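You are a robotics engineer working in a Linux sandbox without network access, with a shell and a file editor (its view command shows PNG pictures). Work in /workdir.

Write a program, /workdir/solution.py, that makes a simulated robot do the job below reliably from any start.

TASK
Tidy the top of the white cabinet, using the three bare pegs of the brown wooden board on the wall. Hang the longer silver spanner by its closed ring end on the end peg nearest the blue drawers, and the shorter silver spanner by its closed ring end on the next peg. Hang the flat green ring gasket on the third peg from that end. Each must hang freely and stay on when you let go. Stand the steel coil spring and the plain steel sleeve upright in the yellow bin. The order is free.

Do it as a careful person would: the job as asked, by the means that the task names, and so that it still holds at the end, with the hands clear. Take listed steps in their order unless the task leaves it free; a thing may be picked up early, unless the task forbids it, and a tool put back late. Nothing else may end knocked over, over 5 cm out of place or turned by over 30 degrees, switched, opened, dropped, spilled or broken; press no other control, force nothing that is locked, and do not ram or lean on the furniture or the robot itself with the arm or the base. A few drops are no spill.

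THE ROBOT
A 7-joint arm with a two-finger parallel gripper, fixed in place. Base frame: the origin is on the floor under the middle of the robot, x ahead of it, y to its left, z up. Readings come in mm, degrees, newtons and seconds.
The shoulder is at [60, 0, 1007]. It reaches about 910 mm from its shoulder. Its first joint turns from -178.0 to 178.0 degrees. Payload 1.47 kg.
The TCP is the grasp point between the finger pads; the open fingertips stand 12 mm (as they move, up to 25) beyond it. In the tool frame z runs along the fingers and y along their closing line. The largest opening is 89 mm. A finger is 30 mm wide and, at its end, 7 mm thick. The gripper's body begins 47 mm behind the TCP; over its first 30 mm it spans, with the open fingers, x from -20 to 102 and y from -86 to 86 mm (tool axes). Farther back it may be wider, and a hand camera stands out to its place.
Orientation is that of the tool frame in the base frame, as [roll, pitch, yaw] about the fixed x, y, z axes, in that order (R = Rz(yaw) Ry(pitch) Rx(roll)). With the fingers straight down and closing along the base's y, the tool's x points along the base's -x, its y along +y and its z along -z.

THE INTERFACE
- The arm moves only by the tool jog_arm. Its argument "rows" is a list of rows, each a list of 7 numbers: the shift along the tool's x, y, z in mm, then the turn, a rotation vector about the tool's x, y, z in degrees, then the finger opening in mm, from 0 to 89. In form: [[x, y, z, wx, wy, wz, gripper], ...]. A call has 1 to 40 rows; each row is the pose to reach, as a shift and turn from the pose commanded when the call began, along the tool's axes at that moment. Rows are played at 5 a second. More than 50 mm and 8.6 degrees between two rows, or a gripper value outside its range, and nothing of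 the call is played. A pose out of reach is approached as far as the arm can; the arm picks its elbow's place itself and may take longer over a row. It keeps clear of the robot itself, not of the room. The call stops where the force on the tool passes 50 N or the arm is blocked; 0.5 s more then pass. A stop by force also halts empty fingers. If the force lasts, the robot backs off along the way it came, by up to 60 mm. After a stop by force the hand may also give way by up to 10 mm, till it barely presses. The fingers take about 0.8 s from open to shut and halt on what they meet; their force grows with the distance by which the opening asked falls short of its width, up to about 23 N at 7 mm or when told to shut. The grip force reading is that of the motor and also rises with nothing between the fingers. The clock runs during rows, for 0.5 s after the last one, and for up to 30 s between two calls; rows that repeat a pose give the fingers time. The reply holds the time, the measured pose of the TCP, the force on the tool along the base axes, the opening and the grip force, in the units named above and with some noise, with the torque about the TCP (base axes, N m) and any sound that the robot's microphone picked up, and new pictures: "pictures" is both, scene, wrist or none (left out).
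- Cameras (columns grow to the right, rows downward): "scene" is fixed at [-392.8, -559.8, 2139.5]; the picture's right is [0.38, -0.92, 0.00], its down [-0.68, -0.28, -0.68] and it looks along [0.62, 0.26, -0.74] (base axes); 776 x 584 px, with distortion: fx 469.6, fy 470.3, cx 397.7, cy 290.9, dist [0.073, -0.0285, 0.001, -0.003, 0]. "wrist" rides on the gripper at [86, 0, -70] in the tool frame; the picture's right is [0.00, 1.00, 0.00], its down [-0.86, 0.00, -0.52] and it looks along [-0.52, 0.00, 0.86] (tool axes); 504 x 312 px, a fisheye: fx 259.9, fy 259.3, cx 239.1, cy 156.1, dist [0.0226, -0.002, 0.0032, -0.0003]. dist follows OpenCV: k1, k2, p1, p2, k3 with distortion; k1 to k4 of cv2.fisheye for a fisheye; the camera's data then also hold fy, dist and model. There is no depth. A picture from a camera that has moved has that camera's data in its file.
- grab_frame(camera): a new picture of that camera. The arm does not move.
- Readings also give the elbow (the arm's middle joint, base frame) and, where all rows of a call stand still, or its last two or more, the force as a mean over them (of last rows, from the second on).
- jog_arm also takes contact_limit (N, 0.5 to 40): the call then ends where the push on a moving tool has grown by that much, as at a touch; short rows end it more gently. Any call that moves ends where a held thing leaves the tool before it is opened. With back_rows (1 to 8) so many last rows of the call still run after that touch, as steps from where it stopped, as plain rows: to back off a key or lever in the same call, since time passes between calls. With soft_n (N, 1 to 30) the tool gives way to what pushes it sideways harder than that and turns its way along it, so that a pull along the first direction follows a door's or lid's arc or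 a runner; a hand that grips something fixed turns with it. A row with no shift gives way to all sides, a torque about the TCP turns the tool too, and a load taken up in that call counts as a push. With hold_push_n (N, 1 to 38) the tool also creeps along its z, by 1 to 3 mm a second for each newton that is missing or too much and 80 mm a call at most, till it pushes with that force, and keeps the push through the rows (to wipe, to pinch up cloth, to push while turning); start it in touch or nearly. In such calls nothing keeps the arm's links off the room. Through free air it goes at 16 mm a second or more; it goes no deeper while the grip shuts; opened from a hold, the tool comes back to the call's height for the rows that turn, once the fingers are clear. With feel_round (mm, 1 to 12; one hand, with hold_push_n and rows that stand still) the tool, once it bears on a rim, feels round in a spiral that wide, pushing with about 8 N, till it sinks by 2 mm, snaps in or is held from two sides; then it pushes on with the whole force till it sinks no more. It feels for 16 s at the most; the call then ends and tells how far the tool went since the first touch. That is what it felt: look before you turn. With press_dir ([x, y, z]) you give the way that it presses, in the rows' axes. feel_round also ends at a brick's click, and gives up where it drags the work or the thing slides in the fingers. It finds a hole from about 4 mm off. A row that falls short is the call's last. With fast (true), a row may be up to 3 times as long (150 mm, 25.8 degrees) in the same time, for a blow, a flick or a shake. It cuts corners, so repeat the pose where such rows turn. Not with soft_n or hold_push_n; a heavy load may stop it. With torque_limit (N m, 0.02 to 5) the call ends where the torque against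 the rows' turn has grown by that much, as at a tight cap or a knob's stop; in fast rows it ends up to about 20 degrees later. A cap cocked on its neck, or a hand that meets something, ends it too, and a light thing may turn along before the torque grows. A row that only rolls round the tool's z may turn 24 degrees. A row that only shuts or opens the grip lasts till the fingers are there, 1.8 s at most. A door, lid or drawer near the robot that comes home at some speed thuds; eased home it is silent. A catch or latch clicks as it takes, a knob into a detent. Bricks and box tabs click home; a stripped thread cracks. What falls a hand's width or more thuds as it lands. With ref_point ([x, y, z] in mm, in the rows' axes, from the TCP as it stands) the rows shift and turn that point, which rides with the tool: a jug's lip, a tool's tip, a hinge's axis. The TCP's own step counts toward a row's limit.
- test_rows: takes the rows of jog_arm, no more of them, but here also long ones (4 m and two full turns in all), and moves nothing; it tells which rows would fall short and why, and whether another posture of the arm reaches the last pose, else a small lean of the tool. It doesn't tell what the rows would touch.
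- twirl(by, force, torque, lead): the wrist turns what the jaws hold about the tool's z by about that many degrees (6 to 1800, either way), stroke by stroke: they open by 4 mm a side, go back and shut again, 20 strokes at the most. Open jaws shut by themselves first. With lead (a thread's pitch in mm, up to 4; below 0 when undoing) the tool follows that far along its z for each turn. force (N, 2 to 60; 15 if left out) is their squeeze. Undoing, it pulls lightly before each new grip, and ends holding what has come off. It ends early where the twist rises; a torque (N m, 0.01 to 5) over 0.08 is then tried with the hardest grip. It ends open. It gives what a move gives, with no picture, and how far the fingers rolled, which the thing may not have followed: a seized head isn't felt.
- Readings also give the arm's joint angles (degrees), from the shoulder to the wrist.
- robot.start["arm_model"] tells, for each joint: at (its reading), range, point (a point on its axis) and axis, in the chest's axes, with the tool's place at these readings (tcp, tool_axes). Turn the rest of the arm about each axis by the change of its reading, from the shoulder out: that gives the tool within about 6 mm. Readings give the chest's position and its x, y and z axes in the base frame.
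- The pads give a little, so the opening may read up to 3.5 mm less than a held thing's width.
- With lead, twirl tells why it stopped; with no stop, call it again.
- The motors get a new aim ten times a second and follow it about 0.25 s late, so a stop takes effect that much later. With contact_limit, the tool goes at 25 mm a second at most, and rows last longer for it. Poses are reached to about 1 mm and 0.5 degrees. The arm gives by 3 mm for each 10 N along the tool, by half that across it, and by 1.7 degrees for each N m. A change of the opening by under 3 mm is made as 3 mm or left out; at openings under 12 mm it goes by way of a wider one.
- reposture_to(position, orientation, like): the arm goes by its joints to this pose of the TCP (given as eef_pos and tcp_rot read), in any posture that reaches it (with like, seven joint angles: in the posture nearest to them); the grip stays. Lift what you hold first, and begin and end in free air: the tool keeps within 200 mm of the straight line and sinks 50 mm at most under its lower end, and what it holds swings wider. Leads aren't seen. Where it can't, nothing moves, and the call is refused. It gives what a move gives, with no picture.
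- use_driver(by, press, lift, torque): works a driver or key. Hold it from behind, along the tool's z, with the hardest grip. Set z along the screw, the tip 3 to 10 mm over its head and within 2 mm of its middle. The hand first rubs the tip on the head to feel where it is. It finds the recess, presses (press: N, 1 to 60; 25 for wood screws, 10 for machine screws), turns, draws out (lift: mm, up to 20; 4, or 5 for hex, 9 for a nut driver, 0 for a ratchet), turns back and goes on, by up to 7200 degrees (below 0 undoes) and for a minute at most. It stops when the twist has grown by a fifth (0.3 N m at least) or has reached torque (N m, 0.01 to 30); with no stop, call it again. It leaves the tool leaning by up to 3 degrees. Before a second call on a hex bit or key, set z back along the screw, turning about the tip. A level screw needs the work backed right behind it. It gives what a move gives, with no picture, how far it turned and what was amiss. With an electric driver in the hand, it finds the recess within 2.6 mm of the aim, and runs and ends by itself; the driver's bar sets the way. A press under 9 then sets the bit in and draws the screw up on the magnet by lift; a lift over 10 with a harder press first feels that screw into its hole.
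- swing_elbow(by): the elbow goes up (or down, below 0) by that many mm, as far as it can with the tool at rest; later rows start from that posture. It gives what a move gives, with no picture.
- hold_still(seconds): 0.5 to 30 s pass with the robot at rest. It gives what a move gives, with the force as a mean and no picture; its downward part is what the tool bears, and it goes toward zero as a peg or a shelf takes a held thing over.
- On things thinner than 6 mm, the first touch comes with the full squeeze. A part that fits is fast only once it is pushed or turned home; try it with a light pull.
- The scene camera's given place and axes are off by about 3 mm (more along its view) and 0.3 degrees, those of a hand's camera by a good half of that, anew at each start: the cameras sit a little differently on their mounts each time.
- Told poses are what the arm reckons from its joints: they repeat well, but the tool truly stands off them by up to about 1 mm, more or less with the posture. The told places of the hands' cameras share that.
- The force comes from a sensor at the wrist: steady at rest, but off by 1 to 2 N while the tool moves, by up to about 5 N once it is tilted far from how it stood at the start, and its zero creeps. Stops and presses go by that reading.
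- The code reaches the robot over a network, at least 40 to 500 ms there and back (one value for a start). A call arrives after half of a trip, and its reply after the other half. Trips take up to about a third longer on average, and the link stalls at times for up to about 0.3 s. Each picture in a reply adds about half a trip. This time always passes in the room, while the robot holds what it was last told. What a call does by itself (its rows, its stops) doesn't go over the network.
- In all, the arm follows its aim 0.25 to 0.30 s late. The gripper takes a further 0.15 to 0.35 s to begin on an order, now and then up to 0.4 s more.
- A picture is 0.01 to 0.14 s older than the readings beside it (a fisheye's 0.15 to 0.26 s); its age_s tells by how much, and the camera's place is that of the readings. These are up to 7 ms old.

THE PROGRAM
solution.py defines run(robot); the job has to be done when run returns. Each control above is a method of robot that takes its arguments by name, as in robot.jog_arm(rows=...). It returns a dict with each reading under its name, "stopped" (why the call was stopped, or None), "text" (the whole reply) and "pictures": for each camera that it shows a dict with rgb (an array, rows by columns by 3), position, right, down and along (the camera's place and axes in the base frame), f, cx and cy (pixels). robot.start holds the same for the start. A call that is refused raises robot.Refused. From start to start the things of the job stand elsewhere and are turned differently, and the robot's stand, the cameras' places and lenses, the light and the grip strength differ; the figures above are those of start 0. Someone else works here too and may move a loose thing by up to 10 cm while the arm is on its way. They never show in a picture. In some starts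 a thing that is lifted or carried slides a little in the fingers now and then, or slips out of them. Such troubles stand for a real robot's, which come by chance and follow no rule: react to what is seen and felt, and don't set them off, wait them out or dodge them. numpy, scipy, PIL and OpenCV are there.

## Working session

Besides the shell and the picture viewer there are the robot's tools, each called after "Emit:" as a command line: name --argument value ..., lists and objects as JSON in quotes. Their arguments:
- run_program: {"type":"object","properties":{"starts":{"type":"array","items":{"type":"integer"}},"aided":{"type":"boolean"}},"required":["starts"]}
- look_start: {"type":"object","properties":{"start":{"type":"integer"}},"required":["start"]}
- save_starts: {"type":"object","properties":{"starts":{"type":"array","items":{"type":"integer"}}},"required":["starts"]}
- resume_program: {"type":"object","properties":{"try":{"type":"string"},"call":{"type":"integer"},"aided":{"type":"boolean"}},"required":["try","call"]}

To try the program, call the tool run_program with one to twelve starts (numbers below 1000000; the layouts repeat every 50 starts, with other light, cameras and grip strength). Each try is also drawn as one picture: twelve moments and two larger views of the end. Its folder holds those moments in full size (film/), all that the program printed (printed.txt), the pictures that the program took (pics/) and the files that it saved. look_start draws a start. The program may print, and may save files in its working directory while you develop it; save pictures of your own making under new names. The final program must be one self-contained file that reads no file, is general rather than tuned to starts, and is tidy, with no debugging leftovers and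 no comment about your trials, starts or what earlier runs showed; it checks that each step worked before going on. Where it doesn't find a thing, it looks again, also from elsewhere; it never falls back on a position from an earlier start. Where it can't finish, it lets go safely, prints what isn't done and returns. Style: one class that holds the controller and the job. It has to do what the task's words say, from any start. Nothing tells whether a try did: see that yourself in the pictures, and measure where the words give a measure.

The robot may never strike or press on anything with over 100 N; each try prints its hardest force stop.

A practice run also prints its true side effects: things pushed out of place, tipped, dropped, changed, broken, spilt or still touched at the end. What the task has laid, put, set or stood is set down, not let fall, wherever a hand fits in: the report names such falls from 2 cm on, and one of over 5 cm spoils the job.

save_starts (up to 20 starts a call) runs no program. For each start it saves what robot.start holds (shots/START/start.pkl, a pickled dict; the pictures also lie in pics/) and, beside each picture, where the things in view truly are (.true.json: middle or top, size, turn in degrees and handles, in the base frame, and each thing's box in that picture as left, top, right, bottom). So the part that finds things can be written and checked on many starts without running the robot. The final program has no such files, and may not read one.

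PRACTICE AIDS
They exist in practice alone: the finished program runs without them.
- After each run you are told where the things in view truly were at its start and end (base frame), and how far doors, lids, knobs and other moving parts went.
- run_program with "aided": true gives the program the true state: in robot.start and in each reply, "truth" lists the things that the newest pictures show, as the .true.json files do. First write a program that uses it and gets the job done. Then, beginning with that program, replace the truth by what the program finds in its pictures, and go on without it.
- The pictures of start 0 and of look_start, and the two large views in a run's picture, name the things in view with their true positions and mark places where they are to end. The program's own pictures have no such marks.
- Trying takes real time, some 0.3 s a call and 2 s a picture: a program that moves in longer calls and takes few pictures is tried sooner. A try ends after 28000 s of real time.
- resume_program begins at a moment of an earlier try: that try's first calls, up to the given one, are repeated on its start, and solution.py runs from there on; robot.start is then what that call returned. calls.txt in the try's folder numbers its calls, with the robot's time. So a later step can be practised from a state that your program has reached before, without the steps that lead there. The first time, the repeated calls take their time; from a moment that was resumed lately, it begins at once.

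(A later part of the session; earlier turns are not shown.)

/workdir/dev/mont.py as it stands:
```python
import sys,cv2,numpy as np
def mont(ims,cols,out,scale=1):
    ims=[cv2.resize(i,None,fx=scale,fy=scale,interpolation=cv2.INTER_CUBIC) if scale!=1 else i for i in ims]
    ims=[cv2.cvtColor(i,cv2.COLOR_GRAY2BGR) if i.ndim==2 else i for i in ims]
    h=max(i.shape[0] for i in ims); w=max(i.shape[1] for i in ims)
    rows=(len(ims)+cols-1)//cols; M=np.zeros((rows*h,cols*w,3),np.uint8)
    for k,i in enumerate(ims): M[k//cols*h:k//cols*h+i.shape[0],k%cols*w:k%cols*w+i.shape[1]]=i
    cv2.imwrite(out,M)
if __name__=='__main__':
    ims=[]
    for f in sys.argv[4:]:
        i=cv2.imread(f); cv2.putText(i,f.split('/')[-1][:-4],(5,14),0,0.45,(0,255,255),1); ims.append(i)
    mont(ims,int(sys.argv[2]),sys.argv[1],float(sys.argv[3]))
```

Emit:
run_program --starts '[30,31,32,33,34,35,36,37,38,39]'

```text
start 30: the program ran to its end; ended at 403 s after 219 calls; force stops 0; side effects: none; picture: runs/031_start30/film.png
truly, at the start (base frame, mm): twenty-two millimeter ring spanner middle [460.0, -293.0, 903.0], turned 134.0 degrees; seal ring board sixth peg top [827.0, 155.0, 1404.0], turned -135.0 degrees; fourteen millimeter ring spanner middle [323.0, -337.0, 903.0], turned -44.0 degrees; seal ring board fifth peg top [735.0, 247.0, 1404.0], turned -135.0 degrees; ring gasket middle [240.0, -397.0, 901.0], turned -176.0 degrees; seal ring board fourth peg top [643.0, 339.0, 1404.0], turned -135.0 degrees; seal spring middle [280.0, -512.0, 925.0], turned 47.0 degrees; yellow parts bin middle [413.0, -680.0, 935.0], turned -42.0 degrees; sleeve for shrinking middle [541.0, -552.0, 935.0], turned -110.0 degrees
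truly, at the end (base frame, mm): twenty-two millimeter ring spanner middle [828.0, 156.0, 1267.0], turned -175.0 degrees; seal ring board sixth peg top [827.0, 155.0, 1404.0], turned -135.0 degrees; fourteen millimeter ring spanner middle [736.0, 249.0, 1311.0], turned 159.0 degrees; seal ring board fifth peg top [735.0, 247.0, 1404.0], turned -135.0 degrees; ring gasket middle [641.0, 336.0, 1370.0], turned -45.0 degrees; seal ring board fourth peg top [643.0, 339.0, 1404.0], turned -135.0 degrees; seal spring middle [432.0, -661.0, 929.0], turned 48.0 degrees; yellow parts bin middle [414.0, -681.0, 935.0], turned -42.0 degrees; sleeve for shrinking middle [413.0, -727.0, 939.0], turned -93.0 degrees; o-ring middle [552.0, 432.0, 1379.0], turned 135.0 degrees; o-ring middle [563.0, 443.0, 1379.0], turned 135.0 degrees; o-ring middle [460.0, 523.0, 1379.0], turned 135.0 degrees; o-ring middle [471.0, 535.0, 1379.0], turned 135.0 degrees
truly, parts that move: o-ring drawer bank number thirty-two drawer slides from 0 (shut) to 158 (open) mm: 0 at the start, 0 to 0 on the way, 0 at the end; o-ring drawer bank number thirty-one drawer slides from 0 (shut) to 158 (open) mm: 0 at the start, 0 to 0 on the way, 0 at the end; o-ring drawer bank number twenty-six drawer slides from 0 (shut) to 158 (open) mm: 0 at the start, 0 to 0 on the way, 0 at the end; o-ring drawer bank number twenty-five drawer slides from 0 (shut) to 158 (open) mm: 0 at the start, 0 to 0 on the way, 0 at the end; o-ring drawer bank number thirty-three drawer slides from 0 (shut) to 158 (open) mm: 0 at the start, 0 to 0 on the way, 0 at the end; o-ring drawer bank number twenty drawer slides from 0 (shut) to 158 (open) mm: 0 at the start, 0 to 0 on the way, 0 at the end; o-ring drawer bank number nineteen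 drawer slides from 0 (shut) to 158 (open) mm: 0 at the start, 0 to 0 on the way, 0 at the end; o-ring drawer bank number twenty-seven drawer slides from 0 (shut) to 158 (open) mm: 0 at the start, 0 to 0 on the way, 0 at the end
All is done.

start 31: the program ran to its end; ended at 733 s after 363 calls; force stops 0; side effects: shrink sleeve tipped; shrink sleeve on the floor; shrink sleeve was dropped, not set down; picture: runs/031_start31/film.png
truly, at the start (base frame, mm): twenty-two millimeter ring spanner middle [360.0, -408.0, 903.0], turned -45.0 degrees; seal ring board sixth peg top [756.0, 13.0, 1404.0], turned -135.0 degrees; fourteen millimeter ring spanner middle [260.0, -450.0, 903.0], turned -45.0 degrees; seal ring board fifth peg top [664.0, 105.0, 1404.0], turned -135.0 degrees; ring gasket middle [84.0, -494.0, 901.0], turned -105.0 degrees; seal ring board fourth peg top [572.0, 197.0, 1404.0], turned -135.0 degrees; seal spring middle [284.0, -595.0, 925.0], turned 160.0 degrees; yellow parts bin middle [195.0, -808.0, 935.0], turned 122.0 degrees; sleeve for shrinking middle [554.0, -612.0, 935.0], turned -175.0 degrees; o-ring middle [481.0, 290.0, 1379.0], turned 135.0 degrees; o-ring middle [492.0, 301.0, 1379.0], turned 135.0 degrees; o-ring middle [389.0, 382.0, 1379.0], turned 135.0 degrees
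truly, at the end (base frame, mm): twenty-two millimeter ring spanner middle [758.0, 16.0, 1267.0], turned 62.0 degrees; seal ring board sixth peg top [756.0, 13.0, 1404.0], turned -135.0 degrees; fourteen millimeter ring spanner middle [665.0, 107.0, 1311.0], turned 66.0 degrees; seal ring board fifth peg top [664.0, 105.0, 1404.0], turned -135.0 degrees; ring gasket middle [570.0, 195.0, 1370.0], turned -45.0 degrees; seal ring board fourth peg top [572.0, 197.0, 1404.0], turned -135.0 degrees; seal spring middle [238.0, -814.0, 929.0], turned 153.0 degrees; yellow parts bin middle [195.0, -808.0, 935.0], turned 122.0 degrees; sleeve for shrinking middle [552.0, -55.0, 24.0], turned -175.0 degrees; o-ring drawer bank number thirty-four drawer middle [216.0, -821.0, 1251.0], slid to 0.0 (shut 0.0, open 158.0); o-ring drawer bank number thirty-five drawer middle [106.0, -930.0, 1251.0], slid to 0.0 (shut 0.0, open 158.0); o-ring drawer bank number thirty-three drawer middle [326.0, -711.0, 1251.0], slid to 0.0 (shut 0.0, open 158.0); packing foam middle [113.0, -990.0, 913.0]; stubby screwdriver middle [-102.0, -696.0, 916.0], turned -135.0 degrees; seal parts cabinet carbon rings drawer middle [119.0, -614.0, 794.0], slid to 0.0 (shut 0.0, open 396.0); o-ring drawer bank number twenty-eight drawer middle [216.0, -821.0, 1346.0], slid to 0.0 (shut 0.0, open 158.0)
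truly, parts that move: o-ring drawer bank number nineteen drawer slides from 0 (shut) to 158 (open) mm: 0 at the start, 0 to 0 on the way, 0 at the end; o-ring drawer bank number thirteen drawer slides from 0 (shut) to 158 (open) mm: 0 at the start, 0 to 0 on the way, 0 at the end; o-ring drawer bank number thirty-two drawer slides from 0 (shut) to 158 (open) mm: 0 at the start, 0 to 0 on the way, 0 at the end; o-ring drawer bank number twenty-six drawer slides from 0 (shut) to 158 (open) mm: 0 at the start, 0 to 0 on the way, 0 at the end; o-ring drawer bank number thirty-one drawer slides from 0 (shut) to 158 (open) mm: 0 at the start, 0 to 0 on the way, 0 at the end; o-ring drawer bank number thirty-three drawer slides from 0 (shut) to 158 (open) mm: 0 at the start, 0 to 0 on the way, 0 at the end; o-ring drawer bank number twenty-five drawer slides from 0 (shut) to 158 (open) mm: 0 at the start, 0 to 0 on the way, 0 at the end; o-ring drawer bank number twenty-seven drawer slides from 0 (shut) to 158 (open) mm: 0 at the start, 0 to 0 on the way, 0 at the end
Setback: the sleeve left the fingers.
Setback: the sleeve is not found.
Setback: the sleeve is not found.
Setback: the sleeve is not seen where it was.
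Setback: the sleeve is not found.
Setback: the sleeve is not found.
Setback: the sleeve is not found.
Not done: the sleeve is not standing in the bin.
The job could not be seen through.

start 32: the program ran to its end; ended at 591 s after 266 calls; force stops 0; side effects: none; picture: runs/031_start32/film.png
truly, at the start (base frame, mm): twenty-two millimeter ring spanner middle [352.0, -346.0, 903.0], turned -45.0 degrees; seal ring board sixth peg top [756.0, 84.0, 1404.0], turned -135.0 degrees; fourteen millimeter ring spanner middle [252.0, -388.0, 903.0], turned -45.0 degrees; seal ring board fifth peg top [664.0, 176.0, 1404.0], turned -135.0 degrees; ring gasket middle [111.0, -388.0, 901.0], turned 126.0 degrees; seal ring board fourth peg top [572.0, 268.0, 1404.0], turned -135.0 degrees; seal spring middle [76.0, -521.0, 925.0], turned -52.0 degrees; yellow parts bin middle [258.0, -749.0, 935.0], turned -77.0 degrees; sleeve for shrinking middle [434.0, -581.0, 935.0], turned 44.0 degrees; o-ring middle [481.0, 361.0, 1379.0], turned 135.0 degrees; o-ring middle [492.0, 372.0, 1379.0], turned 135.0 degrees
truly, at the end (base frame, mm): twenty-two millimeter ring spanner middle [754.0, 82.0, 1266.0], turned -68.0 degrees; seal ring board sixth peg top [756.0, 84.0, 1404.0], turned -135.0 degrees; fourteen millimeter ring spanner middle [664.0, 177.0, 1311.0], turned 64.0 degrees; seal ring board fifth peg top [664.0, 176.0, 1404.0], turned -135.0 degrees; ring gasket middle [570.0, 266.0, 1370.0], turned -159.0 degrees; seal ring board fourth peg top [572.0, 268.0, 1404.0], turned -135.0 degrees; seal spring middle [261.0, -774.0, 929.0], turned -61.0 degrees; yellow parts bin middle [258.0, -749.0, 935.0], turned -77.0 degrees;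 sleeve for shrinking middle [198.0, -761.0, 939.0], turned 40.0 degrees; o-ring drawer bank number thirty-four drawer middle [216.0, -750.0, 1251.0], slid to 0.0 (shut 0.0, open 158.0); o-ring drawer bank number thirty-three drawer middle [326.0, -640.0, 1251.0], slid to 0.0 (shut 0.0, open 158.0); packing foam middle [113.0, -919.0, 913.0]; seal parts cabinet carbon rings drawer middle [119.0, -544.0, 794.0], slid to 0.0 (shut 0.0, open 396.0); o-ring drawer bank number thirty-five drawer middle [106.0, -859.0, 1251.0], slid to 0.0 (shut 0.0, open 158.0); o-ring drawer bank number twenty-eight drawer middle [216.0, -750.0, 1346.0], slid to 0.0 (shut 0.0, open 158.0); stubby screwdriver middle [-110.0, -634.0, 916.0], turned -135.0 degrees
truly, parts that move: o-ring drawer bank number nineteen drawer slides from 0 (shut) to 158 (open) mm: 0 at the start, 0 to 0 on the way, 0 at the end; o-ring drawer bank number thirty-two drawer slides from 0 (shut) to 158 (open) mm: 0 at the start, 0 to 0 on the way, 0 at the end; o-ring drawer bank number thirty-one drawer slides from 0 (shut) to 158 (open) mm: 0 at the start, 0 to 0 on the way, 0 at the end; o-ring drawer bank number twenty-six drawer slides from 0 (shut) to 158 (open) mm: 0 at the start, 0 to 0 on the way, 0 at the end; o-ring drawer bank number twenty-five drawer slides from 0 (shut) to 158 (open) mm: 0 at the start, 0 to 0 on the way, 0 at the end; o-ring drawer bank number thirty-three drawer slides from 0 (shut) to 158 (open) mm: 0 at the start, 0 to 0 on the way, 0 at the end; o-ring drawer bank number twenty drawer slides from 0 (shut) to 158 (open) mm: 0 at the start, 0 to 0 on the way, 0 at the end; o-ring drawer bank number twenty-seven drawer slides from 0 (shut) to 158 (open) mm: 0 at the start, 0 to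 0 on the way, 0 at the end
Setback: the ring of the longer spanner is not seen in the hand.
Setback: the sleeve is not seen where it was.
Setback: the sleeve has slid down in the fingers.
All is done.

start 33: the program ran to its end; ended at 649 s after 324 calls; force stops 0; side effects: spring tipped; spring was dropped, not set down; seal spring was let fall 7 cm into its place; picture: runs/031_start33/film.png
truly, at the start (base frame, mm): twenty-two millimeter ring spanner middle [613.0, -20.0, 903.0], turned 0.0 degrees; seal ring board sixth peg top [575.0, 594.0, 1404.0], turned -90.0 degrees; fourteen millimeter ring spanner middle [509.0, -97.0, 903.0], turned 6.0 degrees; seal ring board fifth peg top [445.0, 594.0, 1404.0], turned -90.0 degrees; ring gasket middle [484.0, -253.0, 901.0], turned -149.0 degrees; seal ring board fourth peg top [315.0, 594.0, 1404.0], turned -90.0 degrees; seal spring middle [525.0, -411.0, 925.0], turned 140.0 degrees; yellow parts bin middle [703.0, -371.0, 935.0], turned -79.0 degrees; sleeve for shrinking middle [848.0, 10.0, 935.0], turned 75.0 degrees; o-ring drawer bank number thirty-one drawer middle [783.0, 88.0, 1251.0], slid to 0.0 (shut 0.0, open 158.0); o-ring drawer bank number twenty-five drawer middle [783.0, 88.0, 1346.0], slid to 0.0 (shut 0.0, open 158.0); o-ring drawer bank number thirty-two drawer middle [783.0, -67.0, 1251.0], slid to 0.0 (shut 0.0, open 158.0); o-ring drawer bank number twenty-six drawer middle [783.0, -67.0, 1346.0], slid to 0.0 (shut 0.0, open 158.0); o-ring drawer bank number nineteen drawer middle [783.0, 88.0, 1441.0], slid to 0.0 (shut 0.0, open 158.0); o-ring drawer bank number twenty drawer middle [783.0, -67.0, 1441.0], slid to 0.0 (shut 0.0, open 158.0)
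truly, at the end (base frame, mm): twenty-two millimeter ring spanner middle [575.0, 598.0, 1267.0], turned 62.0 degrees; seal ring board sixth peg top [575.0, 594.0, 1404.0], turned -90.0 degrees; fourteen millimeter ring spanner middle [445.0, 596.0, 1311.0], turned -86.0 degrees; seal ring board fifth peg top [445.0, 594.0, 1404.0], turned -90.0 degrees; ring gasket middle [315.0, 592.0, 1374.0], turned 0.0 degrees; seal ring board fourth peg top [315.0, 594.0, 1404.0], turned -90.0 degrees; seal spring middle [451.0, -493.0, 925.0], turned 135.0 degrees; yellow parts bin middle [703.0, -372.0, 935.0], turned -79.0 degrees; sleeve for shrinking middle [739.0, -395.0, 939.0], turned -134.0 degrees; o-ring drawer bank number thirty-four drawer middle [783.0, -377.0, 1251.0], slid to 0.0 (shut 0.0, open 158.0); o-ring drawer bank number thirty-three drawer middle [783.0, -222.0, 1251.0], slid to 0.0 (shut 0.0, open 158.0); stubby screwdriver middle [490.0, -550.0, 916.0], turned -90.0 degrees; o-ring drawer bank number twenty-eight drawer middle [783.0, -377.0, 1346.0], slid to 0.0 (shut 0.0, open 158.0); o-ring drawer bank number twenty-seven drawer middle [783.0, -222.0, 1346.0], slid to 0.0 (shut 0.0, open 158.0); seal parts cabinet carbon rings drawer middle [569.0, -300.0, 794.0], slid to 0.0 (shut 0.0, open 396.0); o-ring drawer bank number thirty-five drawer middle [783.0, -532.0, 1251.0], slid to 0.0 (shut 0.0, open 158.0)
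truly, parts that move: o-ring drawer bank number thirty-one drawer slides from 0 (shut) to 158 (open) mm: 0 at the start, 0 to 0 on the way, 0 at the end; o-ring drawer bank number twenty-five drawer slides from 0 (shut) to 158 (open) mm: 0 at the start, 0 to 0 on the way, 0 at the end; o-ring drawer bank number thirty-two drawer slides from 0 (shut) to 158 (open) mm: 0 at the start, 0 to 0 on the way, 0 at the end; o-ring drawer bank number twenty-six drawer slides from 0 (shut) to 158 (open) mm: 0 at the start, 0 to 0 on the way, 0 at the end; o-ring drawer bank number nineteen drawer slides from 0 (shut) to 158 (open) mm: 0 at the start, 0 to 0 on the way, 0 at the end; o-ring drawer bank number twenty drawer slides from 0 (shut) to 158 (open) mm: 0 at the start, 0 to 0 on the way, 0 at the end; o-ring drawer bank number thirty-three drawer slides from 0 (shut) to 158 (open) mm: 0 at the start, 0 to 0 on the way, 0 at the end; o-ring drawer bank number twenty-seven drawer slides from 0 (shut) to 158 (open) mm: 0 at the start, 0 to 0 on the way, 0 at the end
Setback: the shorter spanner left the fingers.
Setback: the sleeve left the fingers.
Setback: the coil spring left the fingers.
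Setback: the coil spring can't be taken.
Setback: the coil spring can't be taken.
Setback: the coil spring can't be taken.
Not done: the coil spring is not standing in the bin.
The job could not be seen through.

start 34: the program ran to its end; ended at 448 s after 258 calls; force stops 0; side effects: none; picture: runs/031_start34/film.png
truly, at the start (base frame, mm): twenty-two millimeter ring spanner middle [593.0, -6.0, 903.0], turned 0.0 degrees; seal ring board sixth peg top [575.0, 594.0, 1404.0], turned -90.0 degrees; fourteen millimeter ring spanner middle [591.0, -148.0, 903.0], turned -87.0 degrees; seal ring board fifth peg top [445.0, 594.0, 1404.0], turned -90.0 degrees; ring gasket middle [468.0, -188.0, 901.0], turned -78.0 degrees; seal ring board fourth peg top [315.0, 594.0, 1404.0], turned -90.0 degrees; seal spring middle [730.0, -76.0, 925.0], turned -61.0 degrees; yellow parts bin middle [765.0, -355.0, 935.0], turned -110.0 degrees; sleeve for shrinking middle [800.0, 29.0, 935.0], turned -81.0 degrees; o-ring drawer bank number thirty-one drawer middle [783.0, 88.0, 1251.0], slid to 0.0 (shut 0.0, open 158.0); o-ring drawer bank number twenty-five drawer middle [783.0, 88.0, 1346.0], slid to 0.0 (shut 0.0, open 158.0); o-ring drawer bank number thirty-two drawer middle [783.0, -67.0, 1251.0], slid to 0.0 (shut 0.0, open 158.0); o-ring drawer bank number twenty-six drawer middle [783.0, -67.0, 1346.0], slid to 0.0 (shut 0.0, open 158.0); o-ring drawer bank number nineteen drawer middle [783.0, 88.0, 1441.0], slid to 0.0 (shut 0.0, open 158.0)
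truly, at the end (base frame, mm): twenty-two millimeter ring spanner middle [575.0, 598.0, 1267.0], turned 102.0 degrees; seal ring board sixth peg top [575.0, 594.0, 1404.0], turned -90.0 degrees; fourteen millimeter ring spanner middle [445.0, 597.0, 1311.0], turned -176.0 degrees; seal ring board fifth peg top [445.0, 594.0, 1404.0], turned -90.0 degrees; ring gasket middle [315.0, 590.0, 1374.0], turned -2.0 degrees; seal ring board fourth peg top [315.0, 594.0, 1404.0], turned -90.0 degrees; seal spring middle [708.0, -336.0, 929.0], turned -67.0 degrees; yellow parts bin middle [765.0, -355.0, 935.0], turned -110.0 degrees; sleeve for shrinking middle [790.0, -366.0, 939.0], turned -105.0 degrees; o-ring drawer bank number thirty-four drawer middle [783.0, -377.0, 1251.0], slid to 0.0 (shut 0.0, open 158.0); seal parts cabinet carbon rings drawer middle [569.0, -300.0, 794.0], slid to 0.0 (shut 0.0, open 396.0); o-ring drawer bank number thirty-three drawer middle [783.0, -222.0, 1251.0], slid to 0.0 (shut 0.0, open 158.0); packing foam middle [830.0, -570.0, 913.0]; o-ring drawer bank number thirty-five drawer middle [783.0, -532.0, 1251.0], slid to 0.0 (shut 0.0, open 158.0); stubby screwdriver middle [470.0, -536.0, 916.0], turned -90.0 degrees; o-ring drawer bank number twenty-eight drawer middle [783.0, -377.0, 1346.0], slid to 0.0 (shut 0.0, open 158.0)
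truly, parts that move: o-ring drawer bank number thirty-one drawer slides from 0 (shut) to 158 (open) mm: 0 at the start, 0 to 0 on the way, 0 at the end; o-ring drawer bank number twenty-five drawer slides from 0 (shut) to 158 (open) mm: 0 at the start, 0 to 0 on the way, 0 at the end; o-ring drawer bank number thirty-two drawer slides from 0 (shut) to 158 (open) mm: 0 at the start, 0 to 0 on the way, 0 at the end; o-ring drawer bank number twenty-six drawer slides from 0 (shut) to 158 (open) mm: 0 at the start, 0 to 0 on the way, 0 at the end; o-ring drawer bank number nineteen drawer slides from 0 (shut) to 158 (open) mm: 0 at the start, 0 to 0 on the way, 0 at the end; o-ring drawer bank number thirty-three drawer slides from 0 (shut) to 158 (open) mm: 0 at the start, 0 to 0 on the way, 0 at the end; o-ring drawer bank number twenty-seven drawer slides from 0 (shut) to 158 (open) mm: 0 at the start, 0 to 0 on the way, 0 at the end; o-ring drawer bank number twenty drawer slides from 0 (shut) to 158 (open) mm: 0 at the start, 0 to 0 on the way, 0 at the end
Setback: the longer spanner is not seen where it was.
Setback: the ring gasket left the fingers.
All is done.

start 35: the program ran to its end; ended at 394 s after 205 calls; force stops 0; side effects: none; picture: runs/031_start35/film.png
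truly, at the start (base frame, mm): twenty-two millimeter ring spanner middle [543.0, -48.0, 903.0], turned 0.0 degrees; seal ring board sixth peg top [525.0, 544.0, 1404.0], turned -90.0 degrees; fourteen millimeter ring spanner middle [502.0, -148.0, 903.0], turned 0.0 degrees; seal ring board fifth peg top [395.0, 544.0, 1404.0], turned -90.0 degrees; ring gasket middle [404.0, -331.0, 901.0], turned 78.0 degrees; seal ring board fourth peg top [265.0, 544.0, 1404.0], turned -90.0 degrees; seal spring middle [758.0, -314.0, 925.0], turned -16.0 degrees; yellow parts bin middle [580.0, -555.0, 935.0], turned -80.0 degrees; sleeve for shrinking middle [549.0, -291.0, 935.0], turned 34.0 degrees; o-ring drawer bank number thirty-one drawer middle [733.0, 38.0, 1251.0], slid to 0.0 (shut 0.0, open 158.0); o-ring drawer bank number twenty-five drawer middle [733.0, 38.0, 1346.0], slid to 0.0 (shut 0.0, open 158.0); o-ring drawer bank number thirty-two drawer middle [733.0, -117.0, 1251.0], slid to 0.0 (shut 0.0, open 158.0); o-ring drawer bank number twenty-six drawer middle [733.0, -117.0, 1346.0], slid to 0.0 (shut 0.0, open 158.0)
truly, at the end (base frame, mm): twenty-two millimeter ring spanner middle [525.0, 545.0, 1267.0], turned -153.0 degrees; seal ring board sixth peg top [525.0, 544.0, 1404.0], turned -90.0 degrees; fourteen millimeter ring spanner middle [395.0, 546.0, 1311.0], turned 103.0 degrees; seal ring board fifth peg top [395.0, 544.0, 1404.0], turned -90.0 degrees; ring gasket middle [266.0, 541.0, 1373.0], turned -178.0 degrees; seal ring board fourth peg top [265.0, 544.0, 1404.0], turned -90.0 degrees; seal spring middle [607.0, -552.0, 929.0], turned -78.0 degrees; yellow parts bin middle [580.0, -555.0, 935.0], turned -80.0 degrees; sleeve for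 shrinking middle [523.0, -566.0, 939.0], turned 60.0 degrees; o-ring middle [135.0, 545.0, 1379.0], turned -180.0 degrees; o-ring middle [135.0, 561.0, 1379.0], turned 180.0 degrees; o-ring middle [5.0, 545.0, 1379.0], turned -180.0 degrees; o-ring middle [5.0, 561.0, 1379.0], turned 180.0 degrees
truly, parts that move: o-ring drawer bank number thirty-one drawer slides from 0 (shut) to 158 (open) mm: 0 at the start, 0 to 0 on the way, 0 at the end; o-ring drawer bank number twenty-five drawer slides from 0 (shut) to 158 (open) mm: 0 at the start, 0 to 0 on the way, 0 at the end; o-ring drawer bank number thirty-two drawer slides from 0 (shut) to 158 (open) mm: 0 at the start, 0 to 0 on the way, 0 at the end; o-ring drawer bank number twenty-six drawer slides from 0 (shut) to 158 (open) mm: 0 at the start, 0 to 0 on the way, 0 at the end; o-ring drawer bank number nineteen drawer slides from 0 (shut) to 158 (open) mm: 0 at the start, 0 to 0 on the way, 0 at the end; o-ring drawer bank number thirteen drawer slides from 0 (shut) to 158 (open) mm: 0 at the start, 0 to 0 on the way, 0 at the end; o-ring drawer bank number thirty-three drawer slides from 0 (shut) to 158 (open) mm: 0 at the start, 0 to 0 on the way, 0 at the end; o-ring drawer bank number twenty-seven drawer slides from 0 (shut) to 158 (open) mm: 0 at the start, 0 to 0 on the way, 0 at the end
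All is done.

start 36: the program ran to its end; ended at 387 s after 229 calls; force stops 0; side effects: none; picture: runs/031_start36/film.png
truly, at the start (base frame, mm): twenty-two millimeter ring spanner middle [469.0, -438.0, 903.0], turned 138.0 degrees; seal ring board sixth peg top [827.0, 13.0, 1404.0], turned -135.0 degrees; fourteen millimeter ring spanner middle [328.0, -453.0, 903.0], turned -45.0 degrees; seal ring board fifth peg top [735.0, 105.0, 1404.0], turned -135.0 degrees; ring gasket middle [201.0, -509.0, 901.0], turned -63.0 degrees; seal ring board fourth peg top [643.0, 197.0, 1404.0], turned -135.0 degrees; seal spring middle [495.0, -677.0, 925.0], turned 69.0 degrees; yellow parts bin middle [82.0, -827.0, 935.0], turned 124.0 degrees; sleeve for shrinking middle [426.0, -771.0, 935.0], turned -55.0 degrees; o-ring middle [552.0, 290.0, 1379.0], turned 135.0 degrees; o-ring middle [563.0, 301.0, 1379.0], turned 135.0 degrees
truly, at the end (base frame, mm): twenty-two millimeter ring spanner middle [830.0, 15.0, 1267.0], turned 1.0 degrees; seal ring board sixth peg top [827.0, 13.0, 1404.0], turned -135.0 degrees; fourteen millimeter ring spanner middle [736.0, 107.0, 1311.0], turned 162.0 degrees; seal ring board fifth peg top [735.0, 105.0, 1404.0], turned -135.0 degrees; ring gasket middle [641.0, 195.0, 1370.0], turned 126.0 degrees; seal ring board fourth peg top [643.0, 197.0, 1404.0], turned -135.0 degrees; seal spring middle [61.0, -839.0, 929.0], turned 75.0 degrees; yellow parts bin middle [82.0, -827.0, 935.0], turned 124.0 degrees; sleeve for shrinking middle [133.0, -792.0, 939.0], turned -115.0 degrees; stubby screwdriver middle [-35.0, -699.0, 916.0], turned -135.0 degrees; seal parts cabinet carbon rings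 drawer middle [190.0, -614.0, 794.0], slid to 0.0 (shut 0.0, open 396.0); o-ring drawer bank number thirty-four drawer middle [287.0, -821.0, 1251.0], slid to 0.0 (shut 0.0, open 158.0); o-ring drawer bank number thirty-five drawer middle [177.0, -930.0, 1251.0], slid to 0.0 (shut 0.0, open 158.0); carbon seal ring middle [2.0, -629.0, 769.0], turned 140.0 degrees; packing foam middle [184.0, -990.0, 913.0]; carbon seal ring middle [63.0, -570.0, 769.0], turned 116.0 degrees
truly, parts that move: o-ring drawer bank number nineteen drawer slides from 0 (shut) to 158 (open) mm: 0 at the start, 0 to 0 on the way, 0 at the end; o-ring drawer bank number twenty-five drawer slides from 0 (shut) to 158 (open) mm: 0 at the start, 0 to 0 on the way, 0 at the end; o-ring drawer bank number thirty-two drawer slides from 0 (shut) to 158 (open) mm: 0 at the start, 0 to 0 on the way, 0 at the end; o-ring drawer bank number thirty-three drawer slides from 0 (shut) to 158 (open) mm: 0 at the start, 0 to 0 on the way, 0 at the end; o-ring drawer bank number twenty-six drawer slides from 0 (shut) to 158 (open) mm: 0 at the start, 0 to 0 on the way, 0 at the end; o-ring drawer bank number thirty-one drawer slides from 0 (shut) to 158 (open) mm: 0 at the start, 0 to 0 on the way, 0 at the end; o-ring drawer bank number twenty-seven drawer slides from 0 (shut) to 158 (open) mm: 0 at the start, 0 to 0 on the way, 0 at the end; o-ring drawer bank number twenty drawer slides from 0 (shut) to 158 (open) mm: 0 at the start, 0 to 0 on the way, 0 at the end
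All is done.

start 37: the program ran to its end; ended at 390 s after 204 calls; force stops 0; side effects: none; picture: runs/031_start37/film.png
truly, at the start (base frame, mm): twenty-two millimeter ring spanner middle [412.0, -331.0, 903.0], turned -42.0 degrees; seal ring board sixth peg top [827.0, 84.0, 1404.0], turned -135.0 degrees; fourteen millimeter ring spanner middle [282.0, -381.0, 903.0], turned -45.0 degrees; seal ring board fifth peg top [735.0, 176.0, 1404.0], turned -135.0 degrees; ring gasket middle [221.0, -477.0, 901.0], turned 99.0 degrees; seal spring middle [432.0, -623.0, 925.0], turned -104.0 degrees; yellow parts bin middle [289.0, -726.0, 935.0], turned -139.0 degrees; sleeve for shrinking middle [488.0, -690.0, 935.0], turned 48.0 degrees
truly, at the end (base frame, mm): twenty-two millimeter ring spanner middle [829.0, 87.0, 1267.0], turned 66.0 degrees; seal ring board sixth peg top [827.0, 84.0, 1404.0], turned -135.0 degrees; fourteen millimeter ring spanner middle [736.0, 177.0, 1311.0], turned -93.0 degrees; seal ring board fifth peg top [735.0, 176.0, 1404.0], turned -135.0 degrees; ring gasket middle [641.0, 266.0, 1374.0], turned 136.0 degrees; seal ring board fourth peg top [643.0, 268.0, 1404.0], turned -135.0 degrees; seal spring middle [307.0, -747.0, 929.0], turned -101.0 degrees; yellow parts bin middle [289.0, -726.0, 935.0], turned -139.0 degrees; sleeve for shrinking middle [269.0, -701.0, 939.0], turned 68.0 degrees; o-ring middle [552.0, 361.0, 1379.0], turned 135.0 degrees; o-ring middle [563.0, 372.0, 1379.0], turned 135.0 degrees; o-ring middle [460.0, 453.0, 1379.0], turned 135.0 degrees; o-ring middle [471.0, 464.0, 1379.0], turned 135.0 degrees
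truly, parts that move: o-ring drawer bank number nineteen drawer slides from 0 (shut) to 158 (open) mm: 0 at the start, 0 to 0 on the way, 0 at the end; o-ring drawer bank number thirty-one drawer slides from 0 (shut) to 158 (open) mm: 0 at the start, 0 to 0 on the way, 0 at the end; o-ring drawer bank number thirty-two drawer slides from 0 (shut) to 158 (open) mm: 0 at the start, 0 to 0 on the way, 0 at the end; o-ring drawer bank number twenty-five drawer slides from 0 (shut) to 158 (open) mm: 0 at the start, 0 to 0 on the way, 0 at the end; o-ring drawer bank number twenty-six drawer slides from 0 (shut) to 158 (open) mm: 0 at the start, 0 to 0 on the way, 0 at the end; o-ring drawer bank number twenty drawer slides from 0 (shut) to 158 (open) mm: 0 at the start, 0 to 0 on the way, 0 at the end; o-ring drawer bank number thirty-three drawer slides from 0 (shut) to 158 (open) mm: 0 at the start, 0 to 0 on the way, 0 at the end; o-ring drawer bank number twenty-seven drawer slides from 0 (shut) to 158 (open) mm: 0 at the start, 0 to 0 on the way, 0 at the end
All is done.

start 38: the program ran to its end; ended at 391 s after 229 calls; force stops 0; side effects: none; picture: runs/031_start38/film.png
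truly, at the start (base frame, mm): twenty-two millimeter ring spanner middle [521.0, -120.0, 903.0], turned 0.0 degrees; seal ring board sixth peg top [475.0, 494.0, 1404.0], turned -90.0 degrees; fourteen millimeter ring spanner middle [473.0, -206.0, 903.0], turned -16.0 degrees; seal ring board fifth peg top [345.0, 494.0, 1404.0], turned -90.0 degrees; ring gasket middle [387.0, -353.0, 901.0], turned 29.0 degrees; seal ring board fourth peg top [215.0, 494.0, 1404.0], turned -90.0 degrees; seal spring middle [730.0, -386.0, 925.0], turned -46.0 degrees; yellow parts bin middle [548.0, -462.0, 935.0], turned 5.0 degrees; sleeve for shrinking middle [707.0, -154.0, 935.0], turned 90.0 degrees; o-ring drawer bank number thirty-one drawer middle [683.0, -12.0, 1251.0], slid to 0.0 (shut 0.0, open 158.0); o-ring drawer bank number twenty-five drawer middle [683.0, -12.0, 1346.0], slid to 0.0 (shut 0.0, open 158.0); o-ring drawer bank number thirty-two drawer middle [683.0, -167.0, 1251.0], slid to 0.0 (shut 0.0, open 158.0); o-ring drawer bank number nineteen drawer middle [683.0, -12.0, 1441.0], slid to 0.0 (shut 0.0, open 158.0); o-ring drawer bank number twenty-six drawer middle [683.0, -167.0, 1346.0], slid to 0.0 (shut 0.0, open 158.0)
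truly, at the end (base frame, mm): twenty-two millimeter ring spanner middle [475.0, 494.0, 1267.0], turned -133.0 degrees; seal ring board sixth peg top [475.0, 494.0, 1404.0], turned -90.0 degrees; fourteen millimeter ring spanner middle [345.0, 494.0, 1311.0], turned -162.0 degrees; seal ring board fifth peg top [345.0, 494.0, 1404.0], turned -90.0 degrees; ring gasket middle [215.0, 489.0, 1374.0], turned -180.0 degrees; seal ring board fourth peg top [215.0, 494.0, 1404.0], turned -90.0 degrees; seal spring middle [540.0, -431.0, 929.0], turned -67.0 degrees; yellow parts bin middle [548.0, -462.0, 935.0], turned 5.0 degrees; sleeve for shrinking middle [551.0, -523.0, 939.0], turned 17.0 degrees; o-ring middle [85.0, 495.0, 1379.0], turned -180.0 degrees; o-ring middle [85.0, 511.0, 1379.0], turned 180.0 degrees; o-ring middle [-45.0, 495.0, 1379.0], turned -180.0 degrees; o-ring middle [-45.0, 511.0, 1379.0], turned 180.0 degrees
truly, parts that move: o-ring drawer bank number thirty-one drawer slides from 0 (shut) to 158 (open) mm: 0 at the start, 0 to 0 on the way, 0 at the end; o-ring drawer bank number twenty-five drawer slides from 0 (shut) to 158 (open) mm: 0 at the start, 0 to 0 on the way, 0 at the end; o-ring drawer bank number thirty-two drawer slides from 0 (shut) to 158 (open) mm: 0 at the start, 0 to 0 on the way, 0 at the end; o-ring drawer bank number nineteen drawer slides from 0 (shut) to 158 (open) mm: 0 at the start, 0 to 0 on the way, 0 at the end; o-ring drawer bank number twenty-six drawer slides from 0 (shut) to 158 (open) mm: 0 at the start, 0 to 0 on the way, 0 at the end; o-ring drawer bank number thirty-three drawer slides from 0 (shut) to 158 (open) mm: 0 at the start, 0 to 0 on the way, 0 at the end; o-ring drawer bank number twenty-seven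 drawer slides from 0 (shut) to 158 (open) mm: 0 at the start, 0 to 0 on the way, 0 at the end; o-ring drawer bank number twenty drawer slides from 0 (shut) to 158 (open) mm: 0 at the start, 0 to 0 on the way, 0 at the end
All is done.

start 39: the program ran to its end; ended at 704 s after 388 calls; force stops 0; side effects: hung gasket on the floor; picture: runs/031_start39/film.png
truly, at the start (base frame, mm): twenty-two millimeter ring spanner middle [543.0, 11.0, 903.0], turned 0.0 degrees; seal ring board sixth peg top [525.0, 594.0, 1404.0], turned -90.0 degrees; fourteen millimeter ring spanner middle [528.0, -129.0, 903.0], turned 3.0 degrees; seal ring board fifth peg top [395.0, 594.0, 1404.0], turned -90.0 degrees; ring gasket middle [479.0, -255.0, 901.0], turned -173.0 degrees; seal ring board fourth peg top [265.0, 594.0, 1404.0], turned -90.0 degrees; seal spring middle [754.0, -288.0, 925.0], turned 102.0 degrees; yellow parts bin middle [587.0, -449.0, 935.0], turned -52.0 degrees; sleeve for shrinking middle [807.0, -9.0, 935.0], turned 92.0 degrees; o-ring drawer bank number thirty-one drawer middle [733.0, 88.0, 1251.0], slid to 0.0 (shut 0.0, open 158.0); o-ring drawer bank number twenty-five drawer middle [733.0, 88.0, 1346.0], slid to 0.0 (shut 0.0, open 158.0); o-ring drawer bank number thirty-two drawer middle [733.0, -67.0, 1251.0], slid to 0.0 (shut 0.0, open 158.0); o-ring drawer bank number twenty-six drawer middle [733.0, -67.0, 1346.0], slid to 0.0 (shut 0.0, open 158.0); o-ring drawer bank number nineteen drawer middle [733.0, 88.0, 1441.0], slid to 0.0 (shut 0.0, open 158.0); o-ring drawer bank number twenty drawer middle [733.0, -67.0, 1441.0], slid to 0.0 (shut 0.0, open 158.0); o-ring drawer bank number thirteen drawer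 middle [733.0, 88.0, 1536.0], slid to 0.0 (shut 0.0, open 158.0)
truly, at the end (base frame, mm): twenty-two millimeter ring spanner middle [525.0, 593.0, 1266.0], turned 0.0 degrees; seal ring board sixth peg top [525.0, 594.0, 1404.0], turned -90.0 degrees; fourteen millimeter ring spanner middle [395.0, 597.0, 1311.0], turned 179.0 degrees; seal ring board fifth peg top [395.0, 594.0, 1404.0], turned -90.0 degrees; ring gasket middle [275.0, 565.0, 1.0], turned 83.0 degrees; seal ring board fourth peg top [265.0, 594.0, 1404.0], turned -90.0 degrees; seal spring middle [577.0, -487.0, 929.0], turned 108.0 degrees; yellow parts bin middle [587.0, -449.0, 935.0], turned -52.0 degrees; sleeve for shrinking middle [569.0, -426.0, 939.0], turned -74.0 degrees; o-ring middle [135.0, 595.0, 1379.0], turned -180.0 degrees; o-ring middle [135.0, 611.0, 1379.0], turned 180.0 degrees
truly, parts that move: o-ring drawer bank number thirty-one drawer slides from 0 (shut) to 158 (open) mm: 0 at the start, 0 to 0 on the way, 0 at the end; o-ring drawer bank number twenty-five drawer slides from 0 (shut) to 158 (open) mm: 0 at the start, 0 to 0 on the way, 0 at the end; o-ring drawer bank number thirty-two drawer slides from 0 (shut) to 158 (open) mm: 0 at the start, 0 to 0 on the way, 0 at the end; o-ring drawer bank number twenty-six drawer slides from 0 (shut) to 158 (open) mm: 0 at the start, 0 to 0 on the way, 0 at the end; o-ring drawer bank number nineteen drawer slides from 0 (shut) to 158 (open) mm: 0 at the start, 0 to 0 on the way, 0 at the end; o-ring drawer bank number twenty drawer slides from 0 (shut) to 158 (open) mm: 0 at the start, 0 to 0 on the way, 0 at the end; o-ring drawer bank number thirteen drawer slides from 0 (shut) to 158 (open) mm: 0 at the start,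 0 to 0 on the way, 0 at the end; o-ring drawer bank number thirty-three drawer slides from 0 (shut) to 158 (open) mm: 0 at the start, 0 to 0 on the way, 0 at the end
Setback: the ring gasket left the fingers.
Setback: the coil spring left the fingers.
Setback: the sleeve left the fingers.
Setback: the ring gasket is not found.
Setback: the ring gasket is not found.
Setback: the ring gasket is not found.
Not done: the ring gasket is not hanging on its peg.
The job could not be seen through.
```

```bash
cd /workdir; ls runs/031_start39 runs/031_start39/film; ls runs/031_start39/pics | tr '\n' ' ' | cut -c1-1500; echo; sed -n 95,135p runs/031_start39/calls.txt | tr '\n' ';'; cat runs/031_start39/pics/$(ls runs/031_start39/pics | grep json | sed -n 30p)
```

```text
runs/031_start39:
calls.txt
film
film.png
pics
printed.txt
solution.py

runs/031_start39/film:
00_0s.png
01_24s.png
02_67s.png
03_98s.png
04_127s.png
05_164s.png
06_223s.png
07_278s.png
08_352s.png
09_440s.png
10_579s.png
11_704s.png
000_scene.json 000_scene.png 000_wrist.json 000_wrist.png 002_scene.json 002_scene.png 006_wrist.json 006_wrist.png 009_wrist.json 009_wrist.png 014_wrist.json 014_wrist.png 019_wrist.json 019_wrist.png 024_wrist.json 024_wrist.png 028_wrist.json 028_wrist.png 032_wrist.json 032_wrist.png 037_wrist.json 037_wrist.png 041_wrist.json 041_wrist.png 045_wrist.json 045_wrist.png 052_wrist.json 052_wrist.png 063_wrist.json 063_wrist.png 068_wrist.json 068_wrist.png 078_wrist.json 078_wrist.png 084_wrist.json 084_wrist.png 088_wrist.json 088_wrist.png 091_wrist.json 091_wrist.png 098_wrist.json 098_wrist.png 108_wrist.json 108_wrist.png 111_wrist.json 111_wrist.png 120_wrist.json 120_wrist.png 126_wrist.json 126_wrist.png 129_wrist.json 129_wrist.png 133_wrist.json 133_wrist.png 140_wrist.json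 140_wrist.png 151_wrist.json 151_wrist.png 155_wrist.json 155_wrist.png 160_wrist.json 160_wrist.png 163_wrist.json 163_wrist.png 167_wrist.json 167_wrist.png 173_wrist.json 173_wrist.png 176_wrist.json 176_wrist.png 183_wrist.json 183_wrist.png 189_wrist.json 189_wrist.png 192_wrist.json 192_wrist.png 195_wrist.json 195_wrist.png 205_wrist.json 205_wrist.png 210_wrist.json 210_wrist.png 214_wrist.json 214_wrist.png 217_wrist.json 217_wrist.png 220_wrist.json 220_wrist.png 225_wrist.json 225_wrist.png 231_wrist.json 231_wrist.png 237_wrist.json 237_wrist.png 240_wrist.json 240_wrist.png 243_wrist.json 243_wrist.png 249_wrist.json 249_wrist.png 252_wrist.json 252_wrist.png 255_wrist.json 255_wr

95 178.6 s jog_arm;96 180.7 s jog_arm;97 182.7 s jog_arm;98 183.8 s hold_still;99 184.0 s grab_frame;100 185.9 s reposture_to;101 188.9 s reposture_to;102 191.0 s jog_arm;103 192.2 s hold_still;104 192.4 s grab_frame;105 195.5 s jog_arm;106 196.7 s hold_still;107 196.9 s grab_frame;108 199.6 s jog_arm;109 200.8 s hold_still;110 201.0 s grab_frame;111 202.2 s jog_arm;112 203.9 s jog_arm;113 207.1 s jog_arm;114 210.8 s jog_arm;115 212.0 s hold_still;116 212.1 s grab_frame;117 214.2 s reposture_to;118 215.7 s reposture_to;119 217.2 s reposture_to;120 218.7 s reposture_to;121 220.4 s reposture_to;122 223.4 s jog_arm;123 226.1 s reposture_to;124 228.8 s reposture_to;125 229.9 s hold_still;126 230.1 s grab_frame;127 232.1 s reposture_to;128 233.9 s reposture_to;129 235.1 s hold_still;130 235.3 s grab_frame;131 238.2 s reposture_to;132 240.8 s reposture_to;133 242.0 s hold_still;134 242.2 s grab_frame;135 244.2 s reposture_to;{"position": [476.0, -68.3, 1204.5], "right": [-0.0308, -0.9996, -0.0023], "down": [-0.8259, 0.0267, -0.5632], "along": [0.5631, -0.0155, -0.8263], "f": 259.9, "cx":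 239.1, "cy": 156.1, "fy": 259.3, "dist": [0.0226, -0.002, 0.0032, -0.0003], "model": "fisheye", "age_s": 0.194}
```

View /workdir/runs/031_start39/film.png

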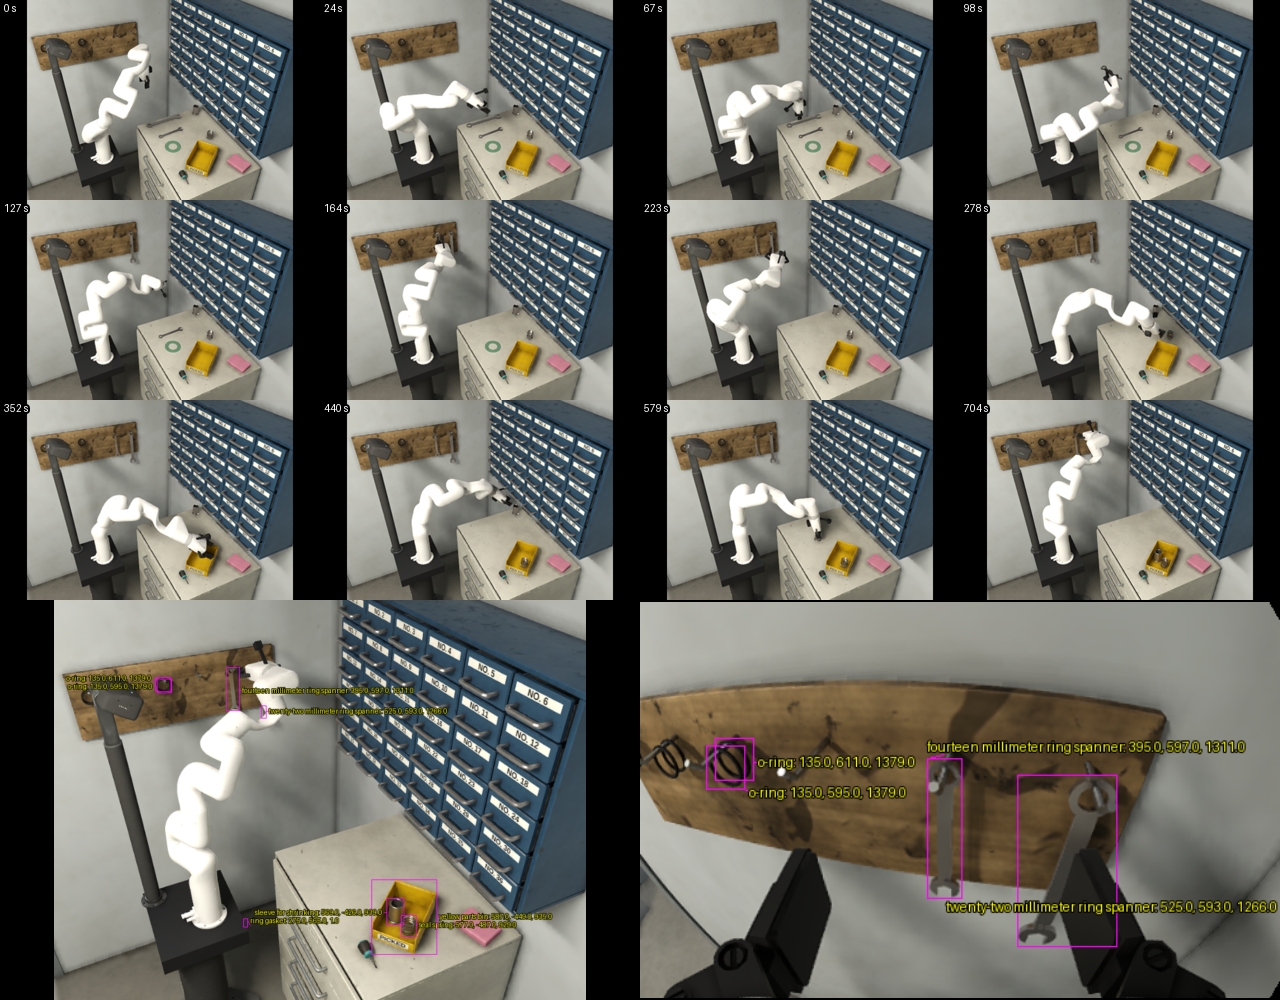

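```bash
cd /workdir; cp solution.py /tmp/solution_v6.py; cp -r src /tmp/src_v6; printf "import sys; sys.path.insert(0,'/workdir/dev')\nfrom traced import run\n" > solution.py; cat > /tmp/pm.py <<'E'
import sys,glob,cv2; sys.path.insert(0,'/workdir/dev')
from mont import mont
d=glob.glob(f'/workdir/runs/{sys.argv[1]}')[0]; lo,hi=int(sys.argv[2]),int(sys.argv[3]); ims=[]
for f in sorted(glob.glob(d+'/pics/*_wrist.png')):
    n=int(f.split('/')[-1][:3])
    if lo<=n<=hi: im=cv2.imread(f); cv2.putText(im,str(n),(5,305),0,0.6,(0,255,255),2); ims.append(im)
mont(ims,3 if len(ims)<10 else 4,'/tmp/m.png',1); print(len(ims))
E
```

```text
(no output)
```

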